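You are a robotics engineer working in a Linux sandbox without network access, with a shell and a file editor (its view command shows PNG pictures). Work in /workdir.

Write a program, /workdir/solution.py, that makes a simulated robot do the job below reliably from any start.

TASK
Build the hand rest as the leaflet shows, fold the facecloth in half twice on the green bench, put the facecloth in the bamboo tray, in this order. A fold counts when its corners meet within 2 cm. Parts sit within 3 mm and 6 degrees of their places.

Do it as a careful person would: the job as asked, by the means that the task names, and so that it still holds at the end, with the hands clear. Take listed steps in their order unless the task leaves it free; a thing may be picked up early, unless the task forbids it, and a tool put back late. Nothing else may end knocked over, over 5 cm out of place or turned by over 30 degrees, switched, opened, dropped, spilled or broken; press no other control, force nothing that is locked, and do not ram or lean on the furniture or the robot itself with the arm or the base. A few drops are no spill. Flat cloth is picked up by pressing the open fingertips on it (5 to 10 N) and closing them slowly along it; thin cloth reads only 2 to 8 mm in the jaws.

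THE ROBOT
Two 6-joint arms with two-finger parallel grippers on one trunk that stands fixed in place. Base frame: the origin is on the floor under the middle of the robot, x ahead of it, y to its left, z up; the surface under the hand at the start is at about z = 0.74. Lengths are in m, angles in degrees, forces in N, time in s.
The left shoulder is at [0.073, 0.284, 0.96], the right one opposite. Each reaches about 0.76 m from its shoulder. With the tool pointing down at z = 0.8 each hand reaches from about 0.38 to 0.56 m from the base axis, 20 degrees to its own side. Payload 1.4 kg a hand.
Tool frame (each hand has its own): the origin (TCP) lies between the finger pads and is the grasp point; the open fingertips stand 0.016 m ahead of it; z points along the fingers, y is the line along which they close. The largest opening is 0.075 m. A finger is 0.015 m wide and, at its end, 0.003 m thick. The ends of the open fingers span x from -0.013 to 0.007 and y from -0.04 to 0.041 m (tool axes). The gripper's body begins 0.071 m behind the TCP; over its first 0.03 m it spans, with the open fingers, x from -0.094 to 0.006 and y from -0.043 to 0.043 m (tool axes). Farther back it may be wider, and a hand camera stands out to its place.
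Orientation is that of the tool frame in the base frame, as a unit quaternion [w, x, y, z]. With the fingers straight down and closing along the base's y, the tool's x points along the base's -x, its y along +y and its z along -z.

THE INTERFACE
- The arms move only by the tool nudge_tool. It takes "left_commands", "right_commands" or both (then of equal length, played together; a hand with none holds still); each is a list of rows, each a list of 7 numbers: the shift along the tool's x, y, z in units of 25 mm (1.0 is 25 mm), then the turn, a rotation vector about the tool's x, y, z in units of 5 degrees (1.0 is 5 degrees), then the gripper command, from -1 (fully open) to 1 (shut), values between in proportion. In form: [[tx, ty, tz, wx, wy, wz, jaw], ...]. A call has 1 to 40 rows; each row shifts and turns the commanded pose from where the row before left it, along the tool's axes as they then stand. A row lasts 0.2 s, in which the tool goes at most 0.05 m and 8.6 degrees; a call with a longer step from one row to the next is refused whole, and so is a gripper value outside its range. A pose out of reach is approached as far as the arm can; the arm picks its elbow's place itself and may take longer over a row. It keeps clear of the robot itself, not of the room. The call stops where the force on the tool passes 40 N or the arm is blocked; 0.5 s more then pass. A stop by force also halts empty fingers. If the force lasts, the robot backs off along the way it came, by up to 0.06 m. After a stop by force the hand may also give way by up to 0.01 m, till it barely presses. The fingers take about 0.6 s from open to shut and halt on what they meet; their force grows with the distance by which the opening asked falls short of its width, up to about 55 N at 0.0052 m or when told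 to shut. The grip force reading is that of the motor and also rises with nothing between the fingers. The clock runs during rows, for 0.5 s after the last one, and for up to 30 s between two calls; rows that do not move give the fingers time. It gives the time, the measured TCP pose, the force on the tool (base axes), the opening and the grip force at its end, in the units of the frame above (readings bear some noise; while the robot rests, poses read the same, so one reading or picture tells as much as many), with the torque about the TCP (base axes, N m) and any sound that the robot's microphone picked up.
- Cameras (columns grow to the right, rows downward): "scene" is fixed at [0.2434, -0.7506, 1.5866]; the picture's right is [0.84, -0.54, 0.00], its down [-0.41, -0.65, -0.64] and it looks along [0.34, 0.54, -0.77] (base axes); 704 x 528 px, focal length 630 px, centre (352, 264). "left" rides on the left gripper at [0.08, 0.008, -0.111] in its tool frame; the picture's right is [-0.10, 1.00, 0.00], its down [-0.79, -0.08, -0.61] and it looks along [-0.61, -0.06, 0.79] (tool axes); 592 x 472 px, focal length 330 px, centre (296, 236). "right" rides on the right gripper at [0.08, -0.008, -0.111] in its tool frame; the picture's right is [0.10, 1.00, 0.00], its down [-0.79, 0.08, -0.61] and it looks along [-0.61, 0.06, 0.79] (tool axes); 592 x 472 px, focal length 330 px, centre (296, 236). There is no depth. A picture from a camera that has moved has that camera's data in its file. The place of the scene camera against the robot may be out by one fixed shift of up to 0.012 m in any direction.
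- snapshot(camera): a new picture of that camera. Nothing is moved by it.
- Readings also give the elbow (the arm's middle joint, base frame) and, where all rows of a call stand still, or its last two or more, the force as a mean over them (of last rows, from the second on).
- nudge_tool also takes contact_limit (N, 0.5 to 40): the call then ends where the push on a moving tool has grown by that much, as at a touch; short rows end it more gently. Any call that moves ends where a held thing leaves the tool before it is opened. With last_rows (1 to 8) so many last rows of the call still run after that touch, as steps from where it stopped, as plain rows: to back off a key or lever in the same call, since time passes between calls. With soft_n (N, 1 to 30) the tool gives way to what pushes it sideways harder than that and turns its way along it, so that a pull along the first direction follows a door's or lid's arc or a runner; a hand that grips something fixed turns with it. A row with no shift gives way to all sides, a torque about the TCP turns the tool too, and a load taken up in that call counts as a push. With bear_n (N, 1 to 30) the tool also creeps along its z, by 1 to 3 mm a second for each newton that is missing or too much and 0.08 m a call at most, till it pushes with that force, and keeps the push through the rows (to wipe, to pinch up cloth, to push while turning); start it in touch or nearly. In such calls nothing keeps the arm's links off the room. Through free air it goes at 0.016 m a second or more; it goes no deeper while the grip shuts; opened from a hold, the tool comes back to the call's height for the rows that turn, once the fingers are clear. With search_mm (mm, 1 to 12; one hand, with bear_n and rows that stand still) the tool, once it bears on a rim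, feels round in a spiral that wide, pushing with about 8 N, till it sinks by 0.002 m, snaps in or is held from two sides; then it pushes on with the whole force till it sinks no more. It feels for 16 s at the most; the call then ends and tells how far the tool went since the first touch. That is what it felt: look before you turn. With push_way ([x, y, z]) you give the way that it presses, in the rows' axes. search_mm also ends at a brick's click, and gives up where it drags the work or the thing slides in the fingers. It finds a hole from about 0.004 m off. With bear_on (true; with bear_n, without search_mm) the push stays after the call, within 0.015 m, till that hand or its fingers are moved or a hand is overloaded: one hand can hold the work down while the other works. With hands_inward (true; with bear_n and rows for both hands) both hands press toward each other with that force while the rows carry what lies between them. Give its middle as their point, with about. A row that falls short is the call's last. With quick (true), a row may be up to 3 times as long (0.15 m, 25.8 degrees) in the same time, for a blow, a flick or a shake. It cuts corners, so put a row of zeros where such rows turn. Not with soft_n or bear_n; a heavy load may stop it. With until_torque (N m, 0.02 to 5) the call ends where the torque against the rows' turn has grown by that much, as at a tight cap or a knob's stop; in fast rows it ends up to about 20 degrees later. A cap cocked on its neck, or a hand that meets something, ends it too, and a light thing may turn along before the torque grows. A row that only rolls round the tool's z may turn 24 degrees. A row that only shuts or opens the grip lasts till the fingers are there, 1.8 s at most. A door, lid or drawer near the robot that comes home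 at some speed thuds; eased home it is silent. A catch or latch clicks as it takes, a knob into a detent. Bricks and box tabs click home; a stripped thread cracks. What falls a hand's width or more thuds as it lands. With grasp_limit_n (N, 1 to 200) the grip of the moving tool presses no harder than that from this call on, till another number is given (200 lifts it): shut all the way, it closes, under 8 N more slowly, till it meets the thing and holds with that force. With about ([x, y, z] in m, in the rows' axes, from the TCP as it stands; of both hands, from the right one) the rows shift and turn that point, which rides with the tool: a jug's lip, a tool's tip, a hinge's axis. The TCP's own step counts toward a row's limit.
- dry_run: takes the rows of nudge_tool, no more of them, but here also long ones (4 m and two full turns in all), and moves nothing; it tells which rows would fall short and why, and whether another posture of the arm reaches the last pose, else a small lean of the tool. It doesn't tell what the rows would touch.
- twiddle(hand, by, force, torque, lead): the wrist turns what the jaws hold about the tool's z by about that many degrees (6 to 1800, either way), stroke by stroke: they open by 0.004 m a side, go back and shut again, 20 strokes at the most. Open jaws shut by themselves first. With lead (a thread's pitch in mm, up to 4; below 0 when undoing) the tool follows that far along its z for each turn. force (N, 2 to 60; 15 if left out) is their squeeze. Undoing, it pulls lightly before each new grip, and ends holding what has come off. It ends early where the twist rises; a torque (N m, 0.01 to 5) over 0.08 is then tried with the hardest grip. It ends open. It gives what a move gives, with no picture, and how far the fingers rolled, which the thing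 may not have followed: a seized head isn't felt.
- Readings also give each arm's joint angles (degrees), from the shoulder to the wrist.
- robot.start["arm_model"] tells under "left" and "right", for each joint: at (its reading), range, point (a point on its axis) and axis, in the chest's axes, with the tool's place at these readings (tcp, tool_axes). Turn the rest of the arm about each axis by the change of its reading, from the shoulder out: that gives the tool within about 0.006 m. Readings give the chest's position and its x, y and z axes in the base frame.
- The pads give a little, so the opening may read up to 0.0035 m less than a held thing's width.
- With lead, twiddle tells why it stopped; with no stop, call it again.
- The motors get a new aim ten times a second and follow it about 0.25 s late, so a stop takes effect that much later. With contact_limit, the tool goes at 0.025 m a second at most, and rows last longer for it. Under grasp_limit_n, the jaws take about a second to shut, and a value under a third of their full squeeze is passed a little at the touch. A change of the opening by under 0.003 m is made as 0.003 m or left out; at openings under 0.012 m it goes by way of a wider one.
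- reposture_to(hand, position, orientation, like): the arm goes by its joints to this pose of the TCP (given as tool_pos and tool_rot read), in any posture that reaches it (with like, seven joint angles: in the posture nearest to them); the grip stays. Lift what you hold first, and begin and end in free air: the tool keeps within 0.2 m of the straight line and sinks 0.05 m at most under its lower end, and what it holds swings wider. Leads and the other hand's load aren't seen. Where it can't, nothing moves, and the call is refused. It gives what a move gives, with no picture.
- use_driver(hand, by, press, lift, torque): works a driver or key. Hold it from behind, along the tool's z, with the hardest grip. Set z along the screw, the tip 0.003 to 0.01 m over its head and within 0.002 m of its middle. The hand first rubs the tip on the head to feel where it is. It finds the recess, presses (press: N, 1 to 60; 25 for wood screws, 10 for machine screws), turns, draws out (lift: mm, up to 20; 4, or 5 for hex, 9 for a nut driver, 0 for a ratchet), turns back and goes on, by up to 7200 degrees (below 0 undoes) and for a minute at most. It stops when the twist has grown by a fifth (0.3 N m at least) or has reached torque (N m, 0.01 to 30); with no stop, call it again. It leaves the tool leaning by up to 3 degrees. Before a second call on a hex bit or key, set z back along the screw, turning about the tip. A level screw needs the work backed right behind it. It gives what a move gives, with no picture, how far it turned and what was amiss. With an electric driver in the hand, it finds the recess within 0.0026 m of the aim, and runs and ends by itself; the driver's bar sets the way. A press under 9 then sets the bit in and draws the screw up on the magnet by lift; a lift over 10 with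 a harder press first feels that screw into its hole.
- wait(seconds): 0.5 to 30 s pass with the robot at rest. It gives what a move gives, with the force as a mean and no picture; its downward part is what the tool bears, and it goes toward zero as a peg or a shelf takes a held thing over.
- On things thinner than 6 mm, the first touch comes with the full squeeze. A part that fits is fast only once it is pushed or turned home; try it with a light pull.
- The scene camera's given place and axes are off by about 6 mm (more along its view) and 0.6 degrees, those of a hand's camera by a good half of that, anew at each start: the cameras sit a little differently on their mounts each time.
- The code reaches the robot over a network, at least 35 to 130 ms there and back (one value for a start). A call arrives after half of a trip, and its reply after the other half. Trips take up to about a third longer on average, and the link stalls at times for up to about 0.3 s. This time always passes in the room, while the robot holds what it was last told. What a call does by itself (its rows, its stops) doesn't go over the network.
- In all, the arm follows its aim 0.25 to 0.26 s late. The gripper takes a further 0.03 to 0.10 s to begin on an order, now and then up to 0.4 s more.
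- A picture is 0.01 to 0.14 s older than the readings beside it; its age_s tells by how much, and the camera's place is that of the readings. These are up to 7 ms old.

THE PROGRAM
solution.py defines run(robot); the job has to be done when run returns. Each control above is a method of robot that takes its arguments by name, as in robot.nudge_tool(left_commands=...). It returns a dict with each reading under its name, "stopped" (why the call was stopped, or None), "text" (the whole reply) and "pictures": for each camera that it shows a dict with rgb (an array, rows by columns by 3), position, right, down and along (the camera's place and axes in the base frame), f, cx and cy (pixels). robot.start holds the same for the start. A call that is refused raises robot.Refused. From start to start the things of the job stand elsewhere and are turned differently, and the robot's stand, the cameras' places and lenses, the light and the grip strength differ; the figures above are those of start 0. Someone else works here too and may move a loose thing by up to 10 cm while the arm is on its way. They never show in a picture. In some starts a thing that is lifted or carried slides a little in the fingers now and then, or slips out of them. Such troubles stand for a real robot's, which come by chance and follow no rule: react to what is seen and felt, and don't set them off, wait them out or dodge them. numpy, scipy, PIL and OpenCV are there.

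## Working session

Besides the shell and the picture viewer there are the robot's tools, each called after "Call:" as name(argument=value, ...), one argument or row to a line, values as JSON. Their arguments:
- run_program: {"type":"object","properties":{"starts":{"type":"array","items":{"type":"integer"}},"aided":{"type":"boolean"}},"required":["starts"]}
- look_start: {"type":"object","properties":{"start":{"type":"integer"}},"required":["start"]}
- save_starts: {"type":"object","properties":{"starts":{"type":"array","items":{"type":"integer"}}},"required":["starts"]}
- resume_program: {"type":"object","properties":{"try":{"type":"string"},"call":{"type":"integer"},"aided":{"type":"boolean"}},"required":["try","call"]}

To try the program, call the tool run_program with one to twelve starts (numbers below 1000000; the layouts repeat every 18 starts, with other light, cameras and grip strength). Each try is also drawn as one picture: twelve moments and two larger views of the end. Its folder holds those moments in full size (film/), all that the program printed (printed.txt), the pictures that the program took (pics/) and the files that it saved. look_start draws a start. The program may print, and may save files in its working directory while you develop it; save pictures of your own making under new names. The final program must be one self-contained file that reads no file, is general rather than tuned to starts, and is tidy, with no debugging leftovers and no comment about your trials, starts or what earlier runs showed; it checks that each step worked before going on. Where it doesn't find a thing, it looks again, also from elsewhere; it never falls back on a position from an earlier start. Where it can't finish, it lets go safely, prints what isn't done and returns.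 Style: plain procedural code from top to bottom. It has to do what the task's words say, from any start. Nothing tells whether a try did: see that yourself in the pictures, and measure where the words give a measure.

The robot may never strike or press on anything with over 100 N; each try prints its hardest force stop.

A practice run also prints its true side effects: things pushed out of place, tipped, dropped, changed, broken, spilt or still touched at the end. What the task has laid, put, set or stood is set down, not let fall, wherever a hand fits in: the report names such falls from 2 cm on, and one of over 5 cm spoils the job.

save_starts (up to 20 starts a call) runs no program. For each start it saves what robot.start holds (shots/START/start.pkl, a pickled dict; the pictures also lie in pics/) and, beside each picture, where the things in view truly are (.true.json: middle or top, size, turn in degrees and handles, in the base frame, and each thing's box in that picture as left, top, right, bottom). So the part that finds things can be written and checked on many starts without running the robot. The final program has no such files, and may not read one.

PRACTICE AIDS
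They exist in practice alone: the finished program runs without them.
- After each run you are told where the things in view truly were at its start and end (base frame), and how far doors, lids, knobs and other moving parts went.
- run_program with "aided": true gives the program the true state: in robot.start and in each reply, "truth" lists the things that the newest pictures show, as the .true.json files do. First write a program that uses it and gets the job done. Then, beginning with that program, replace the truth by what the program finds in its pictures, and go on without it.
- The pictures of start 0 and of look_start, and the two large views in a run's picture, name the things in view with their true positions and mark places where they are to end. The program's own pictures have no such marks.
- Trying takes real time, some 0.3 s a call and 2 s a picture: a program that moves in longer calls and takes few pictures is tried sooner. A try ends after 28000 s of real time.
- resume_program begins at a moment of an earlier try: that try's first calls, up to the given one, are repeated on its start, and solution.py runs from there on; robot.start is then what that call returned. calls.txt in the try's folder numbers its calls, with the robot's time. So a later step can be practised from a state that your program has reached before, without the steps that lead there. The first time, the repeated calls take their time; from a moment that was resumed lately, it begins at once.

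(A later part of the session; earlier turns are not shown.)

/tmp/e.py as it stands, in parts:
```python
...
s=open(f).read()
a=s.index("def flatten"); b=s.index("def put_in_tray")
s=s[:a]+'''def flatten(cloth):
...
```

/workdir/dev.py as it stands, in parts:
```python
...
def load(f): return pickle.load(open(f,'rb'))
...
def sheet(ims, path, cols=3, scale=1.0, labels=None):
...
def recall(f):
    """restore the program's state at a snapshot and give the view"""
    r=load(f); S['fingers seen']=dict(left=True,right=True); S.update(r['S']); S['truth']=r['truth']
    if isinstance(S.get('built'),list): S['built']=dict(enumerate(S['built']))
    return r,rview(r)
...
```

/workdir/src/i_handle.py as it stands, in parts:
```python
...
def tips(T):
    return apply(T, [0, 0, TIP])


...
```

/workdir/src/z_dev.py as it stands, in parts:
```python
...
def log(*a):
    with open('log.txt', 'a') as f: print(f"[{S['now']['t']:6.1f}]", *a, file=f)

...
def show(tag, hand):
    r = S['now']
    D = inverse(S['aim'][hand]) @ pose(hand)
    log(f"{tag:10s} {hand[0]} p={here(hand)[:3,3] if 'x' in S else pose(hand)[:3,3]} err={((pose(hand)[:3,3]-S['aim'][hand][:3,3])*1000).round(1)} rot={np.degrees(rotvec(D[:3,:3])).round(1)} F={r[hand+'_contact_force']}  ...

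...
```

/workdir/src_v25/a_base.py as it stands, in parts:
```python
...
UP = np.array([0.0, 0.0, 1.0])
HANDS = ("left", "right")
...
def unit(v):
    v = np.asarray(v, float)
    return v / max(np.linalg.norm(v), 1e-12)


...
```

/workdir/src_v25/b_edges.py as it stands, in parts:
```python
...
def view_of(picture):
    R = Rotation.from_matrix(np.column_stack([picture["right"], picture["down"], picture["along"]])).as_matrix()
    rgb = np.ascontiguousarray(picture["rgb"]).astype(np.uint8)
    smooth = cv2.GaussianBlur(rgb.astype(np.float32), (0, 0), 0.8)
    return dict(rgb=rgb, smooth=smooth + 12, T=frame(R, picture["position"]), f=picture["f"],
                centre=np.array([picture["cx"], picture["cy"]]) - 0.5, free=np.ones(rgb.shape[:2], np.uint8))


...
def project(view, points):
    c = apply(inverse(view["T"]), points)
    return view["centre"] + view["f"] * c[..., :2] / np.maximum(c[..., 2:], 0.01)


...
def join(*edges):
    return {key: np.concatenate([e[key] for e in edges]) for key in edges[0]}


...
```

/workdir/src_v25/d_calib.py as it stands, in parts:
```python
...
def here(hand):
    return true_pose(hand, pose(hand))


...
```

```bash
cd /workdir && cat > exp/o5.py <<'E'
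# FIT lines against truth
import re,glob,sys,numpy as np
for d in sorted(sum([glob.glob(f'/workdir/runs/{r}_start*') for r in sys.argv[1].split(',')],[])):
    L=open(d+'/log.txt').read().splitlines(); last=None; done=set()
    for l in L:
        w=l[9:].split()
        if not w: continue
        if w[0]=='TRUTH' and w[1] in('folded','stowed') and w[3]!='None': last=(w[1],float(w[3]),np.array(eval(re.search(r'\[\[.*?\]\]',l).group(0)),float),l[:8])
        elif w[0]=='TRUTH' and w[1] in ('state','undone'): last=None
        if w[0]=='FIT' and last and w[1]==sys.argv[2] and (last[1]<0.4)==(w[1]=='2') and last[3] not in done:
            done.add(last[3]); E=last[2]; s=np.sort(np.linalg.norm((E-np.roll(E,1,0))[:,:2],axis=1)).round().astype(int)
            print(d[-12:].replace('_start','/')[-7:],last[3],last[0][:4],s[:2] if w[1]=='1' else s,'all %d'%np.linalg.norm(E[:,None,:2]-E[:,:2],axis=2).max() if w[1]=='2' else '',' '.join(w[2:]))
E
python3 exp/o5.py 040 1; echo; python3 exp/o5.py 040 2
```

```text
040/126 [ 464.2] fold [18 18]  [314. 148.3 14.4] [7.4] [317. 151.9]
040/126 [ 711.2] fold [10 11]  [311.5 149.2 5. ] [3.7] [314.9 153.8]
040/126 [1417.3] fold [13 14]  [312.5 148.7 10.3] [7.1] [315. 152.5]
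040/127 [ 445.4] fold [14 23]  [312.9 146.9 7.8] [5.3] [317.1 151.6]
040/127 [1319.3] fold [16 20]  [315.4 146.2 4.9] [10.8] [321.3 150.7]
040/128 [ 514.1] fold [22 24]  [317.3 145. 11.7] [3.9] [321.5 149.1]
040/128 [1122.8] fold [17 21]  [308.4 146.8 23.2] [6.9] [313.2 151.6]
040/130 [ 457.2] fold [10 14]  [302.5 149.1 9.2] [3.] [308. 152.]
040/130 [ 611.3] fold [11 13]  [305.2 147.9 9.2] [4.8] [307.6 150.2]
040/130 [ 881.9] fold [ 9 14]  [309.1 142.9 6.3] [8.5] [312.3 153. ]
040/131 [ 532.1] fold [289 291]  [299.2 292.7 5.5] [7.4] [302.4 300.6]
040/131 [ 607.4] fold [ 8 19]  [316.2 144.7 6.9] [6.3] [321.5 151.6]
040/133 [ 380.4] fold [ 9 31]  [305.1 149.3 16.9] [10.2] [317.3 156.1]
040/133 [ 525.0] fold [14 18]  [312.9 146.7 9.8] [5.7] [315.3 153.7]
040/135 [ 719.0] fold [14 17]  [310.7 149.6 9.5] [4.3] [315.6 153. ]
040/135 [1173.1] fold [ 9 12]  [309.6 148.3 10.7] [5.5] [312.3 152.9]
040/136 [ 502.1] fold [15 19]  [315.2 147.6 8.1] [3.6] [321.7 152.7]
040/136 [ 923.5] fold [15 17]  [314.2 141.4 11.4] [5.2] [318.9 151.4]
040/136 [1070.0] fold [11 13]  [312.5 148.4 10.3] [1.4] [315.4 151.5]
040/136 [1333.3] fold [24 25]  [319.8 146.3 11.2] [5.] [325. 150.]
040/137 [ 488.7] fold [11 18]  [305.2 147.7 0. ] [3.5] [312.5 150. ]
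040/137 [ 725.4] fold [ 81 158]  [292.7 180.3 32.2] [11.8] [322.3 215.8]
040/137 [1057.2] fold [ 2 26]  [299.2 144. 5.1] [11.6] [308.1 157.4]
040/137 [1481.3] fold [100 169]  [293.8 194.6 27.9] [12.7] [319. 223.4]
040/138 [ 483.3] fold [24 31]  [318.1 147.6 11.4] [6.7] [320.8 151.1]
040/138 [ 954.0] fold [10 19]  [310.3 143.2 4.6] [12.4] [315.4 150.7]
040/138 [1214.7] fold [18 24]  [311.4 146.6 16.8] [2.5] [317.1 150.1]
040/141 [ 431.8] fold [ 6 18]  [303.9 145.8 7.8] [8.4] [308.8 151.3]
040/141 [ 794.0] fold [15 19]  [312.9 144.7 5.1] [14.] [314.8 152.2]
040/141 [1519.9] fold [ 7 13]  [302.9 146. 8.6] [5.8] [306.3 151. ]

040/126 [ 534.5] fold [ 9 10 13 17] all 20 [159. 162.9 5.6] [14.6] [167.5 172.5]
040/126 [ 778.9] fold [ 9 10 16 17] all 24 [162.7 153. 8.1] [13.9] [168.2 160.8]
040/126 [1488.2] fold [12 12 13 16] all 23 [159.2 154.4 9. ] [15.8] [165. 170.]
040/127 [ 510.7] fold [ 4 11 14 16] all 19 [153.1 152.9 5.8] [18.8] [164.6 161.5]
040/127 [1400.4] fold [ 6 14 24 31] all 37 [159.8 148.1 5.6] [13.5] [170. 155.]
040/128 [ 601.4] fold [ 6  7 17 19] all 23 [166.6 157.6 9. ] [14.2] [169.2 160.1]
040/130 [ 676.1] fold [ 9 10 17 18] all 26 [160.8 149.9 5. ] [15.2] [166.2 157.3]
040/130 [ 949.3] fold [10 11 14 15] all 21 [159.1 150.6 5.3] [14.] [164.1 157.2]
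040/130 [1019.2] stow [14 19 42 46] all 55 [158.1 158.9 10.8] [20.] [164.7 184.2]
040/131 [ 686.4] fold [ 3  4 12 13] all 13 [195.1 181.6 12.2] [21.9] [207.3 196.3]
040/133 [ 607.7] fold [ 2  7  8 15] all 15 [155.9 157.2 4.7] [11.7] [162.7 165.7]
040/133 [ 651.8] stow [  8  12 124 136] all 136 [213.2 57. 19.6] [18.] [223.2 127.6]
040/135 [ 802.0] fold [10 11 12 12] all 21 [157.5 151.1 7. ] [13.] [165.3 159.1]
040/135 [1239.1] fold [ 7  9  9 11] all 14 [157.2 150.3 9.7] [11.4] [164.1 159.1]
040/135 [1302.0] stow [ 8 11 17 20] all 27 [158.9 135.5 10.8] [11.2] [168.6 156.9]
040/136 [ 602.1] fold [10 10 15 16] all 24 [159.5 147.4 8. ] [17.8] [164.9 162.8]
040/136 [1138.0] fold [11 11 23 23] all 33 [159.7 152.1 9.4] [14.8] [168.9 163.6]
040/136 [1414.7] fold [12 15 16 24] all 26 [155.4 149.4 5.6] [14.1] [165. 157.5]
040/136 [1460.3] stow [ 10  13 139 140] all 140 [149.2 126.5 56.6] [12.6] [205.4 158.7]
040/137 [ 562.9] fold [ 9 10 21 23] all 24 [154.7 161.8 8.1] [6.6] [158.4 163.8]
040/138 [1037.2] fold [10 12 21 25] all 33 [173.2 159. 7.2] [12.] [179.3 167.3]
040/138 [1317.1] fold [10 11 13 14] all 22 [159.3 151.2 8.9] [14.2] [165. 158.8]
040/141 [ 511.4] fold [ 8 22 40 55] all 62 [169.5 148.6 8.3] [24.3] [177.7 160.5]
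040/141 [1586.0] fold [ 6 11 27 32] all 37 [162.1 148.6 8.4] [13.8] [169.3 155.9]
040/141 [1674.9] stow [ 19  21 112 121] all 123 [121.9 144.8 53.3] [7.7] [177.9 225.3]
```

```bash
cd /workdir && for s in 130 133 135 136 141; do echo == $s; t=$(grep -n "TRUTH folded" runs/040_start$s/log.txt | tail -1 | cut -d: -f1); tail -n +$t runs/040_start$s/log.txt | grep -v -E "survey|FIT|tray|bridge" | sed 's/ sides.*//' | cut -c1-170 | head -22; done
```

```text
== 130
[ 949.3] TRUTH folded open 0.27 top 0.772 [[568, 168, 760], [565, 154, 750], [555, 151, 743], [554, 162, 772]]
[ 949.3] shove 128 -> 36 44 left [0.46 0.16] [0.39 0.11]
[ 964.1]   pulled left -23.8 [23.2  7.7  3.2] [2.1, 1.5, 6.5]
[ 983.6]   seize right 32 [-12.   19.5]
[ 988.4]   touched right [0.3 1.6 4.9] 3.2
[ 992.9]   shut right [-6.8 20.8  4.7] [-2.0, -3.6, 7.5] 0.0088
[ 994.9] TRUTH pinched open 0.25 top 0.791 [[508, 128, 779], [499, 124, 771], [489, 121, 759], [493, 119, 791]]
[ 994.9]   stow [188, 183, 200, 176, 185, 212, 25, 35, 45, 25, 35, 45]
[1002.3]   lifted 0.0079 True
[1002.3] TRUTH hang open 0.14 top 1.09 [[439, -174, 1069], [429, -164, 1069], [422, -152, 1061], [429, -167, 1090]]
[1009.0]   laid 0.0073 [2.  0.2 0.9]
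[1009.0] TRUTH laid open 0.26 top 0.802 [[330, -328, 780], [321, -317, 783], [277, -293, 751], [326, -319, 802]]
[1010.9] TRUTH opened open 0.28 top 0.779 [[309, -338, 758], [295, -335, 750], [277, -293, 750], [291, -333, 770]]
[1019.2] TRUTH stowed open 0.28 top 0.779 [[309, -338, 758], [295, -335, 750], [277, -293, 750], [291, -333, 770]]
[1019.2] OUT [10.1]
[1019.2] RECHECK
[1021.7]   sits 3 0.92 80 0.74 [ 0.1  0.9 -2.2 -1.4  0.7  0.4] off 0.7 [([-51.8, 111.1, 81.0], 0, 0), ([49.9, 110.7, 81.0], 0, 0)]
[1021.7]   sits 4 0.9 57 0.97 [ 1.1  1.4 -3.1 -1.1  0.2 -0.3] off 0.8 [([-51.8, 111.1, 81.0], 0, 0), ([49.9, 110.7, 81.0], 0, 0)]
[1021.7] STANDS [0, 1, 2, 3, 4]
[1026.9] TRUTH end open 0.28 top 0.779 [[309, -338, 758], [295, -335, 750], [277, -293, 750], [291, -333, 770]]
== 133
[ 607.7] TRUTH folded open 0.26 top 0.776 [[559, 4, 766], [552, 4, 744], [566, 10, 748], [566, 8, 760]]
[ 620.4]   seize right 50 [ 7.2 35.6]
[ 625.1]   touched right [1.1 2.  4.8] 3.6
[ 629.8]   shut right [ 2.8 23.3  6.6] [-1.2, -2.3, 6.3] 0.0083
[ 631.8] TRUTH pinched open 0.26 top 0.791 [[569, 42, 785], [567, 12, 747], [563, 42, 765], [572, 41, 778]]
[ 631.8]   stow [79, 80, 139, 34, 10, 19, 177, 186, 196, 135, 145, 158]
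[ 638.9]   lifted 0.0075 False
[ 638.9] TRUTH hang open 0.14 top 1.028 [[241, -205, 1009], [326, -211, 800], [238, -221, 997], [244, -208, 1004]]
[ 644.7]   laid 0.0075 [-5.2  1.3 -1.9]
[ 644.7] TRUTH laid open 0.21 top 0.806 [[429, -206, 788], [327, -231, 749], [425, -222, 776], [432, -209, 783]]
[ 644.7]   STEERED right [3. 3.] [-0.7  0.7  0. ]
[ 646.8] TRUTH opened open 0.24 top 0.798 [[463, -229, 770], [327, -231, 750], [451, -239, 755], [455, -228, 757]]
[ 646.8]   STEERED right [3. 0.] [-0.7  0.7  0. ]
[ 651.8] TRUTH stowed open 0.24 top 0.798 [[463, -229, 770], [327, -231, 750], [451, -239, 755], [455, -228, 757]]
[ 651.8] OUT [6.9]
[ 651.8] FAILED the facecloth fell open
[ 658.2] TRUTH end open 0.24 top 0.798 [[463, -229, 770], [327, -231, 750], [451, -239, 755], [455, -228, 757]]
== 135
[1239.1] TRUTH folded open 0.28 top 0.771 [[573, 15, 766], [573, 4, 743], [581, 8, 748], [582, 15, 762]]
[1239.1] shove 100 -> 33 37 left [0.44 0.08] [0.4  0.08]
[1252.3]   pulled left -13.4 [12.2 -0.5  5.7] [2.7, -1.0, 3.7]
[1271.6]   seize right 42 [-9.5 16.1]
[1276.1]   touched right [0.8 1.5 2.7] 4.0
[1280.9]   shut right [-5.4 21.1  3.2] [0.2, -2.3, 7.4] 0.0084
[1282.9] TRUTH pinched open 0.25 top 0.779 [[542, 38, 778], [533, 33, 759], [544, 38, 766], [551, 40, 777]]
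[1282.9]   stow [81, 80, 112, 32, 10, 19, 144, 154, 163, 172, 182, 191]
[1289.4]   lifted 0.0077 False
[1289.4] TRUTH hang open 0.12 top 1.012 [[307, -201, 998], [295, -217, 990], [306, -208, 990], [317, -199, 992]]
[1295.1]   laid 0.0077 [-15.5   9.2  -1.4]
[1295.1] TRUTH laid open 0.22 top 0.797 [[465, -288, 777], [453, -304, 770], [465, -296, 769], [475, -286, 771]]
[1295.1]   STEERED right [3. 3.] [-0.3  1.   0. ]
[1296.9] TRUTH opened open 0.25 top 0.794 [[486, -308, 765], [470, -321, 750], [482, -309, 750], [490, -302, 759]]
[1302.0] TRUTH stowed open 0.25 top 0.794 [[485, -308, 771], [470, -321, 750], [482, -309, 751], [489, -301, 762]]
[1302.0] OUT [-2.2]
[1302.0] RECHECK
[1308.5]   sits 3 0.97 60 0.2 [-0.6  0.9 -1.7 -0.6 -0.2 -0.1] off 0.3 [([51.0, 112.0, 81.0], 1, 0), ([-50.6, 111.7, 81.0], 0, 0)]
[1308.5]   sits 4 0.98 76 0.25 [-0.   0.5 -1.6 -1.  -0.4 -0. ] off 0.5 [([51.0, 112.0, 81.0], 1, 0), ([-50.6, 111.7, 81.0], 0, 0)]
[1308.5] STANDS [0, 1, 2, 3, 4]
[1310.7] TRUTH end open 0.25 top 0.794 [[485, -308, 771], [470, -321, 750], [482, -309, 751], [489, -301, 762]]
== 136
[1414.7] TRUTH folded open 0.28 top 0.773 [[602, -6, 746], [598, 8, 757], [593, -3, 761], [579, -11, 745]]
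[1427.4]   seize right 37 [-12.5  17.5]
[1434.7]   touched right [-0.1  2.3  3.5] 3.1
[1439.2]   shut right [-4.8 20.   1.8] [0.2, -1.7, 8.1] 0.0088
[1441.2] TRUTH pinched open 0.26 top 0.782 [[594, 25, 760], [595, 23, 770], [587, 17, 782], [598, 3, 754]]
[1441.2]   stow [81, 78, 82, 30, 10, 19, 25, 35, 45, 249, 259, 268]
[1446.3]   lifted 0.0078 False
[1446.3] TRUTH hang open 0.15 top 1.007 [[394, -80, 984], [397, -77, 993], [393, -74, 1007], [408, -177, 762]]
[1452.0]   laid 0.0078 [-3.3  8.5  1.9]
[1452.0] TRUTH laid open 0.25 top 0.812 [[487, -243, 767], [492, -239, 774], [490, -234, 789], [377, -194, 752]]
[1454.0] TRUTH opened open 0.26 top 0.81 [[496, -264, 755], [497, -254, 758], [496, -267, 765], [376, -194, 750]]
[1460.3] TRUTH stowed open 0.26 top 0.81 [[496, -264, 755], [497, -254, 758], [496, -267, 765], [376, -194, 750]]
[1460.3] OUT [22.5]
[1460.3] FAILED the facecloth fell open
[1466.6] TRUTH end open 0.26 top 0.81 [[496, -264, 755], [497, -254, 758], [496, -267, 765], [376, -194, 750]]
== 141
[1586.0] TRUTH folded open 0.29 top 0.772 [[516, 179, 743], [538, 194, 757], [549, 197, 744], [522, 180, 749]]
[1586.0] shove 128 -> 46 54 left [0.42 0.18] [0.35 0.13]
[1601.5]   pulled left -22.0 [9.5 7.4 3.5] [5.2, 1.0, 6.0]
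[1621.1]   seize right 27 [ 2.5 25. ]
[1626.0]   touched right [-0.7  1.2  7.1] 3.5
[1630.5]   shut right [-8.  18.8  3.3] [-0.7, -3.1, 6.0] 0.0043
[1633.9] TRUTH opened open 0.29 top 0.769 [[453, 118, 743], [478, 123, 750], [486, 137, 749], [460, 119, 751]]
[1638.5]   seize right 32 [-2.5 27.5]
[1643.2]   touched right [-1.4 -0.2  6.5] 6.6
[1647.6]   shut right [-6.8 21.8  4.3] [-0.7, -3.7, 5.7] 0.0069
[1649.4] TRUTH pinched open 0.27 top 0.769 [[469, 129, 743], [471, 157, 756], [487, 165, 764], [475, 132, 749]]
[1649.4]   stow [81, 78, 83, 32, 131, 342, 222, 232, 241, 125, 135, 145]
[1656.8]   cut short: ['joint 4 at its end (1 is at the shoulder']
[1656.8]   lifted 0.0063 False
[1656.8] TRUTH hang open 0.13 top 1.014 [[298, -233, 780], [207, -220, 991], [218, -203, 986], [302, -218, 768]]
[1663.1]   laid 0.0063 [-10.2  -0.4  -1.2]
[1663.1] TRUTH laid open 0.28 top 0.794 [[291, -249, 750], [373, -296, 771], [384, -279, 768], [300, -232, 750]]
[1663.1]   STEERED right [18. 18.] [-0.5  0.9  0. ]
[1665.1] TRUTH opened open 0.29 top 0.794 [[290, -249, 750], [395, -310, 750], [394, -291, 750], [300, -231, 750]]
[1665.1]   STEERED right [9. 0.] [-0.5  0.9  0. ]
[1669.9]   cut short: ['joint 4 at its end (1 is at the shoulder']
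[1672.5]   cut short: ['joint 4 at its end (1 is at the shoulder']
```

```bash
cd /workdir && cat exp/m9.py
```

```text
# scene crops: m9.py run start t0 t1 [tags]
exec(open('/workdir/dev.py').read())
ims=[];labels=[]
for spec in sys.argv[2:]:
    s,t0,t1,*tags=spec.split(':')
    for f in sorted(glob.glob(f'/workdir/runs/{sys.argv[1]}_start{s}/snap_*scene*')):
        r=load(f)
        if float(t0)<=r['now']['t']<=float(t1) and (not tags or r['tag'] in tags):
            v=view_of(r['pic']); c=project(v,np.array([[0.45,0.12,0.8]]))[0]; x,y=np.clip(c[:2]-[150,130],0,[704-300,528-260]).astype(int)
            ims.append(v['rgb'][y:y+260,x:x+300]); labels.append('%s %s %d'%(s,r['tag'],r['now']['t']))
sheet(ims,'/workdir/pics/a.png',5,1,labels)
```

```bash
cd /workdir && cat > exp/o6.py <<'E'
# fold 2 in detail: corners against the right fingertips, in the strip's axes
exec(open('/workdir/dev.py').read())
import re
for d in sorted(sum([glob.glob(f'/workdir/runs/{r}_start*') for r in sys.argv[1].split(',')],[])):
    fs=sorted(glob.glob(d+'/snap_*')); L=open(d+'/log.txt').read().splitlines()
    for n,l in enumerate(L):
        if l[9:].split()[:1]!=['drag']: continue
        t0=float(l[1:7]); rows={}; cre=[]
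        for m in L[n-3:]:
            w=m[9:].split()
            if w[:1]==['crease'] and float(m[1:7])>t0: cre.append(w)
            if w[:1]==['TRUTH']:
                rows[w[1]]=(float(m[1:7]),np.array(eval(re.search(r'\[\[.*?\]\]',m)[0]),float))
                if w[1]=='folded' and float(m[1:7])>t0: break
        if not all(k in rows for k in('pinched','low','over','folded')): continue
        C=rows['pinched'][1]; o=np.argsort(-C[:,0]); far=o[:2][np.argsort(C[o[:2],2])]; near=[(k for k in o[2:] if (k-j)%2).__next__() for j in far]
        u=unit((C[far[0]]-C[near[0]])*[1,1,0]); R=np.array([u,np.cross(UP,u),UP])
        tip={}
        for f in fs:
            tag=f.split('_')[-1][:-4]
            if '_scene_' in f and tag in('pinched','over','low'):
                r=load(f)
                if abs(r['now']['t']-rows[tag][0])<0.5: recall(f); tip[tag]=1000*tips(here('right'))
        g=lambda tag,k:R@(rows[tag][1][k]-tip['over'])
        F=lambda v:'%4d%4d'%tuple(v[:2]); G=lambda v:'%4d%4d%3d'%tuple(v)
        print(d[-3:],'%4d'%t0,'held',G(R@(rows['pinched'][1][near[0]]-tip['pinched'])),'|',G(R@(rows['pinched'][1][near[1]]-tip['pinched'])),' far@low',F(g('low',far[0])),F(g('low',far[1])),'@over',F(g('over',far[0])),'@end',F(g('folded',far[0])),'| top@over',F(g('over',near[0])),'@end',F(g('folded',near[0])),F(g('folded',near[1])),'|',len(cre),[w[w.index('D')+1] for w in cre][-3:],l.split()[l.split().index('drag')+1][:5])
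E
python3 exp/o6.py 040
```

```text
126  505 held    2  -9 -1 |   14 -22  0  far@low    4  -6   21   0 @over   10  -8 @end   12  -6 | top@over   -2  -3 @end   16 -15   25 -12 | 3 ['181', '164', '155'] 0.09
126  750 held    1 -13  1 |    0  -8  8  far@low    8 -25   17 -24 @over    7 -30 @end   18 -28 | top@over   -1  -9 @end   22 -19   37 -13 | 3 ['177', '156', '156'] 0.06
126 1459 held    0 -11  1 |   -1  -7  9  far@low    5 -29   18 -24 @over    7 -28 @end   12 -29 | top@over   -4  -7 @end   21 -20   35 -26 | 2 ['176', '160'] 0.06
127  482 held   -4 -24  1 |    2 -26  2  far@low   -4 -38    5 -35 @over    2 -40 @end   11 -41 | top@over   -6 -25 @end   13 -38   21 -24 | 2 ['200', '169'] 0.15
128  573 held   -6 -27  4 |    0 -38  2  far@low   -7 -38   11 -35 @over    9 -34 @end   16 -36 | top@over   -8 -24 @end   22 -34   37 -26 | 2 ['187', '162'] 0.105
130  648 held   -6 -19 -2 |   -5 -24 11  far@low   -1 -32    8 -33 @over    6 -27 @end    2 -32 | top@over  -10 -13 @end    9 -27   27 -23 | 3 ['174', '168', '165'] 0.075
130  922 held   -6 -19  0 |   -5 -17  7  far@low   -2 -31    7 -29 @over    4 -32 @end   15 -34 | top@over  -10 -11 @end   14 -23   29 -18 | 2 ['190', '173'] 0.12
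131  651 held  -14 -20  5 |   -9 -27  3  far@low   -5 -32    4 -26 @over    7 -25 @end   10 -25 | top@over  -14 -15 @end    8 -21   19 -15 | 2 ['184', '170'] 0.105
133  579 held   -4 -10  1 |    2 -20  2  far@low   -3 -17   11 -12 @over   -1 -16 @end   -2 -17 | top@over  -10  -5 @end    4 -18   12 -15 | 2 ['185', '165'] 0.075
135  776 held    8 -18  1 |    8 -21  8  far@low   14 -34   25 -29 @over   15 -35 @end   25 -38 | top@over    4 -15 @end   31 -30   40 -22 | 2 ['181', '161'] 0.075
135 1213 held    8 -22  0 |    7 -26  9  far@low   17 -36   24 -34 @over   17 -36 @end   31 -42 | top@over    3 -19 @end   32 -31   41 -32 | 3 ['178', '160', '162'] 0.06
136  574 held    0 -13 11 |    5 -27 -1  far@low    7 -33   21 -29 @over    8 -35 @end   16 -32 | top@over   -2 -12 @end   28 -22   39 -23 | 4 ['161', '161', '182'] 0.075
136 1110 held   -1 -20  4 |   -1 -16 13  far@low   13 -31   22 -26 @over   23 -26 @end   37 -25 | top@over   -6 -17 @end   59 -18   67 -10 | 3 ['180', '153', '148'] 0.105
136 1387 held   -2 -20  6 |   10 -21  8  far@low   -5 -26   16 -22 @over    5 -24 @end   13 -25 | top@over   -3 -16 @end   27 -16   31  -5 | 3 ['189', '163', '160'] 0.075
138 1010 held  -10 -21 14 |   -7 -14  5  far@low   -6 -40    3 -32 @over   -8 -42 @end  -16 -45 | top@over  -11 -24 @end    4 -32    7 -22 | 2 ['178', '162'] 0.135
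138 1290 held   -7 -12  3 |   -8 -26 16  far@low   -4 -31    6 -33 @over   -4 -31 @end   -6 -32 | top@over  -11 -12 @end    6 -26   15 -30 | 4 ['161', '164', '158'] 0.105
141 1556 held    2 -24  2 |    4 -30 11  far@low   13 -40   19 -42 @over   31 -32 @end   42 -41 | top@over    0 -23 @end   66 -29   77 -27 | 3 ['175', '165', '159'] 0.135
```

```bash
cd /workdir && cat > exp/o7.py <<'E'
# fold 2 release
exec(open('/workdir/dev.py').read())
import re
ims=[];lab=[]
for d in sorted(sum([glob.glob(f'/workdir/runs/{r}_start*') for r in sys.argv[1].split(',')],[])):
    fs=sorted(glob.glob(d+'/snap_*')); L=open(d+'/log.txt').read().splitlines()
    for n,l in enumerate(L):
        if l[9:].split()[:1]!=['drag']: continue
        t0=float(l[1:7]); rows={}
        for m in L[n-3:]:
            w=m[9:].split()
            if w[:1]==['miss'] and float(m[1:7])>t0: miss=eval(m[m.index('miss')+5:])
            if w[:1]==['TRUTH']:
                rows[w[1]]=(float(m[1:7]),np.array(eval(re.search(r'\[\[.*?\]\]',m)[0]),float))
                if w[1]=='folded' and float(m[1:7])>t0: break
        if not all(k in rows for k in('pinched','low','over','folded','opened')): continue
        C=rows['pinched'][1]; o=np.argsort(-C[:,0]); far=o[:2][np.argsort(C[o[:2],2])]; near=[(k for k in o[2:] if (k-j)%2).__next__() for j in far]
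        u=unit((C[far[0]]-C[near[0]])*[1,1,0]); R=np.array([u,np.cross(UP,u),UP])
        for f in fs:
            if f.endswith('_scene_over.pkl'):
                r=load(f)
                if abs(r['now']['t']-rows['over'][0])<0.5: recall(f); now=r['now']; T={h:here(h) for h in HANDS}
        mv=lambda a,b,k:'%3d'%(R@(rows[b][1][k]-rows[a][1][k]))[0]
        print(d[-3:],'%4d'%t0,'z held',rows['over'][1][near,2].astype(int),'tips',[round(1000*tips(T[h])[2]) for h in HANDS],'miss',[np.round(m[0]).astype(int).tolist() for m in miss],'Fz',[now[h+'_contact_force'][2] for h in HANDS],'y.z %.2f %.2f'%tuple(T[h][2,1]*np.sign(T[h][:3,1]@u) for h in HANDS),
          'top',mv('over','opened',near[1]),mv('opened','folded',near[1]),'far',mv('over','opened',far[0]),mv('opened','folded',far[0]))
E
python3 exp/o7.py 040
```

```text
126  505 z held [760 763] tips [764, 762] miss [[0, 0, 2], [0, 0, 0]] Fz [1.7, 1.4] y.z -0.00 0.15 top   9   1 far   1   0
126  750 z held [764 771] tips [764, 764] miss [[-1, -1, 0], [-1, -1, 0]] Fz [-1.0, 0.5] y.z -0.00 0.12 top  31   8 far   4   7
126 1459 z held [766 774] tips [763, 766] miss [[-5, -2, -2], [0, 0, 1]] Fz [2.1, 3.1] y.z -0.00 0.12 top  31   9 far   0   5
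127  482 z held [763 759] tips [765, 763] miss [[-1, -1, 1], [-1, 0, -1]] Fz [2.6, 1.7] y.z 0.01 0.22 top  13   6 far   3   5
128  573 z held [767 769] tips [762, 767] miss [[-3, -2, -3], [1, 0, 2]] Fz [0.1, 1.7] y.z 0.01 0.35 top  21   7 far  -1   8
130  648 z held [764 776] tips [764, 769] miss [[-4, -3, -5], [-1, 1, 0]] Fz [-0.6, 1.9] y.z 0.02 0.28 top  26   9 far  -7   4
130  922 z held [759 763] tips [764, 764] miss [[-2, -3, 0], [-2, 0, 0]] Fz [0.9, 2.3] y.z 0.01 0.33 top  23  13 far   1   8
131  651 z held [769 767] tips [765, 766] miss [[-1, -2, -2], [0, 0, -1]] Fz [1.8, 2.0] y.z -0.00 0.28 top  13   3 far   1   0
133  579 z held [762 764] tips [763, 763] miss [[0, 0, 1], [0, 0, 1]] Fz [0.3, 2.2] y.z -0.01 0.14 top  16   0 far   0   0
135  776 z held [765 770] tips [765, 766] miss [[0, -3, -2], [-2, 1, -1]] Fz [1.3, 1.7] y.z 0.00 0.17 top  26   8 far   1   8
135 1213 z held [760 769] tips [765, 764] miss [[-1, -3, 0], [-1, 0, -1]] Fz [2.8, 3.1] y.z 0.02 0.10 top  24  11 far   2  11
136  574 z held [777 762] tips [766, 765] miss [[0, 0, -1], [-2, 0, -2]] Fz [3.0, 0.8] y.z 0.09 0.04 top   2   5 far   4   2
136 1110 z held [768 778] tips [764, 766] miss [[-1, -2, -2], [-1, 0, 0]] Fz [0.7, 1.5] y.z 0.01 0.15 top  34  38 far   7   6
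136 1387 z held [772 761] tips [763, 765] miss [[0, -1, -1], [0, -1, 1]] Fz [0.5, 3.3] y.z 0.04 0.12 top   2   7 far   2   5
138 1010 z held [778 770] tips [763, 768] miss [[-3, -2, -4], [-2, 1, 2]] Fz [1.9, 1.2] y.z 0.04 0.22 top  11   5 far -12   4
138 1290 z held [767 778] tips [762, 766] miss [[-3, -1, -2], [-2, 0, 2]] Fz [-1.0, 1.4] y.z 0.08 0.16 top  22   5 far  -6   5
141 1556 z held [767 774] tips [765, 771] miss [[-2, -5, -7], [-1, 0, -1]] Fz [0.9, 3.8] y.z -0.01 0.29 top  24  51 far   0  10
```

```bash
cd /workdir && cat > exp/o8.py <<'E'
# tight scene crops round the cloth: o8.py run start:t0:t1[:tags]
exec(open('/workdir/dev.py').read())
ims=[];labels=[]
for spec in sys.argv[2:]:
    s,t0,t1,*tags=spec.split(':'); c=None
    for f in sorted(glob.glob(f'/workdir/runs/{sys.argv[1]}_start{s}/snap_*')):
        if tags and not any(f.endswith(t+'.pkl') for t in tags): continue
        r=load(f)
        if float(t0)<=r['now']['t']<=float(t1):
            im=r['pic']['rgb']
            if r['cam']=='scene':
                v=view_of(r['pic']); q=[t for t in r['truth'] if t['name']=='facecloth']
                if q and (c is None or np.linalg.norm(np.array(q[0]['centre'])-c)>0.08): c=np.array(q[0]['centre'])
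                if c is None: continue
                u=project(v,c[None])[0]; k=int(v['f']*0.17/np.linalg.norm(c-v['T'][:3,3])); im=cv2.getRectSubPix(im,(2*k,int(1.6*k)),(float(u[0]),float(u[1])))
            ims.append(cv2.resize(im,(375,300),interpolation=cv2.INTER_CUBIC)); labels.append('%s %s %s %d'%(s,r['cam'][0],r['tag'],r['now']['t']))
sheet(ims,'/workdir/pics/a.png',4,1,labels)
E
rm -f pics/a.png; python3 exp/o8.py 040 136:1112:1140:scene_over:scene_opened:scene_folded:right_landing 141:1560:1590:scene_over:scene_opened:scene_folded:right_landing 126:752:780:scene_over:scene_opened:scene_folded:right_landing 131:655:690:scene_over:left_survey:right_survey:scene_folded
```

```text
(no output)
```

View /workdir/pics/a.png

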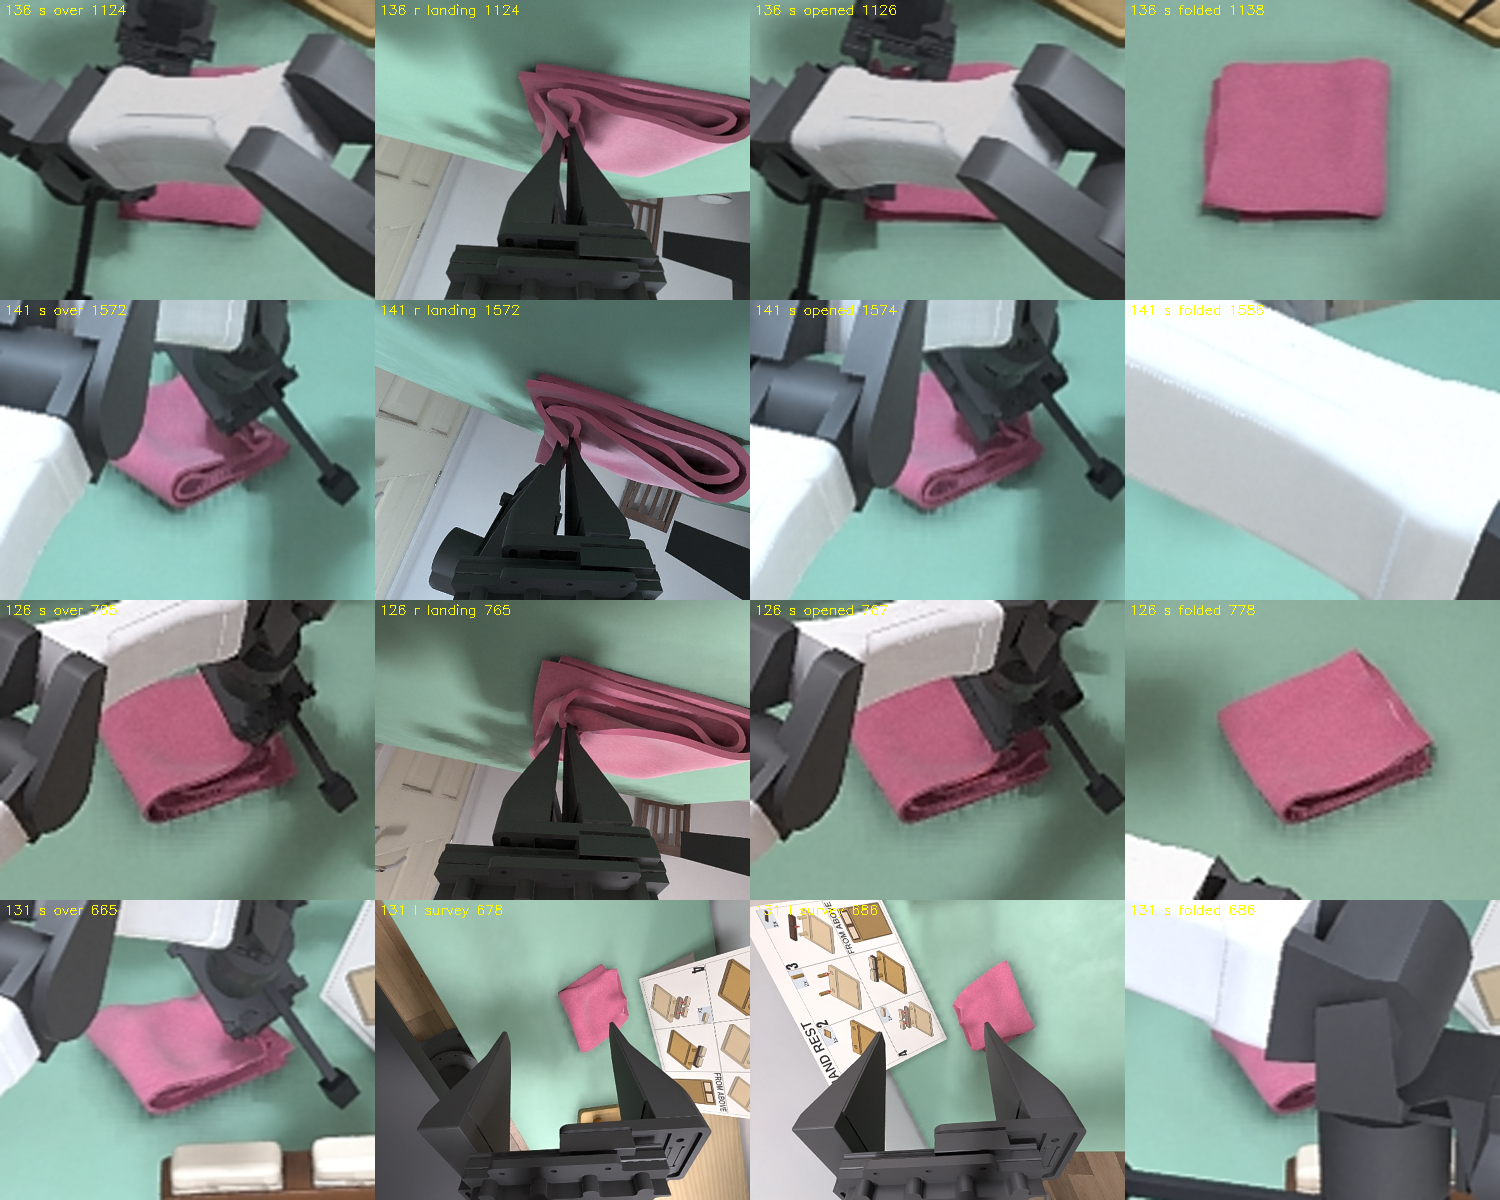

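```bash
cd /workdir && cat > exp/o9.py <<'E'
# hover views of packets with true corners
exec(open('/workdir/dev.py').read())
ims=[];labels=[]
for d in sorted(sum([glob.glob(f'/workdir/runs/{r}_start*') for r in sys.argv[1].split(',')],[])):
    last=0
    for f in sorted(glob.glob(d+'/snap_*_'+sys.argv[2]+'.pkl')):
        r=load(f); q=[t for t in r['truth'] if t['name']=='facecloth']
        if not q or (q[0].get('lies_open') or 1)>0.3: continue
        C=np.array(q[0]['own_corners'])
        if np.ptp(C,axis=0).max()>0.05 or r['now']['t']<last+100: continue
        last=r['now']['t']; r,v=recall(f); u=project(v,C); c=u.mean(0); k=int(v['f']*0.06/np.linalg.norm(C.mean(0)-v['T'][:3,3]))
        im=cv2.resize(cv2.getRectSubPix(v['rgb'],(2*k,2*k),(float(c[0]),float(c[1]))),(300,300),interpolation=cv2.INTER_CUBIC)
        for p in (u-c)*150/k+150: cv2.circle(im,tuple(p.round().astype(int)),2,(0,0,255),-1)
        ims.append(im); labels.append('%s %s %d'%(d[-3:],r['cam'][0],last))
sheet(ims[:20],'/workdir/pics/a.png',5,1,labels)
E
rm -f pics/a.png; python3 exp/o9.py 040 hover
```

```text
(no output)
```

View /workdir/pics/a.png

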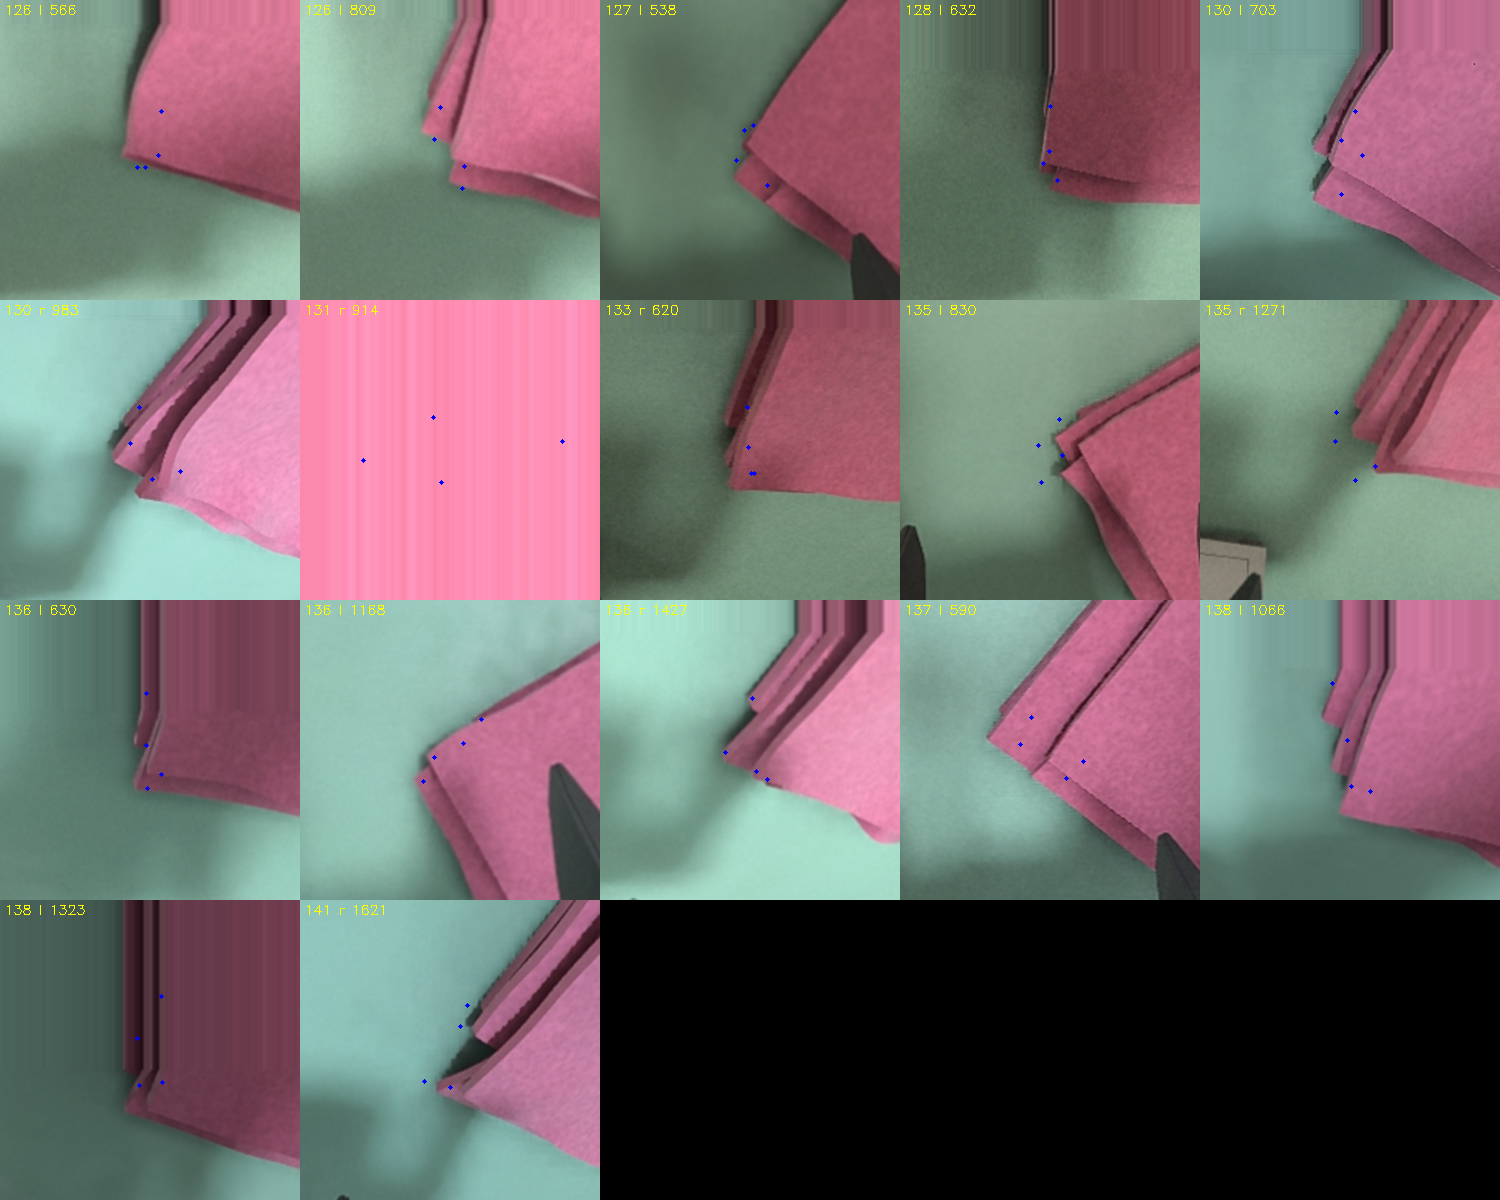

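```bash
cd /workdir && rm -f pics/a.png; python3 exp/o8.py 040 133:610:633:right_hover:right_held:scene_pinched 133:640:660:scene_stowed 130:975:996:right_hover:right_held:scene_pinched 130:1015:1025:scene_stowed 135:1260:1284:right_hover:right_held:scene_pinched 135:1297:1303:right_survey 136:1420:1442:right_hover:right_held:scene_pinched 135:1290:1296:right_held
```

```text
(no output)
```

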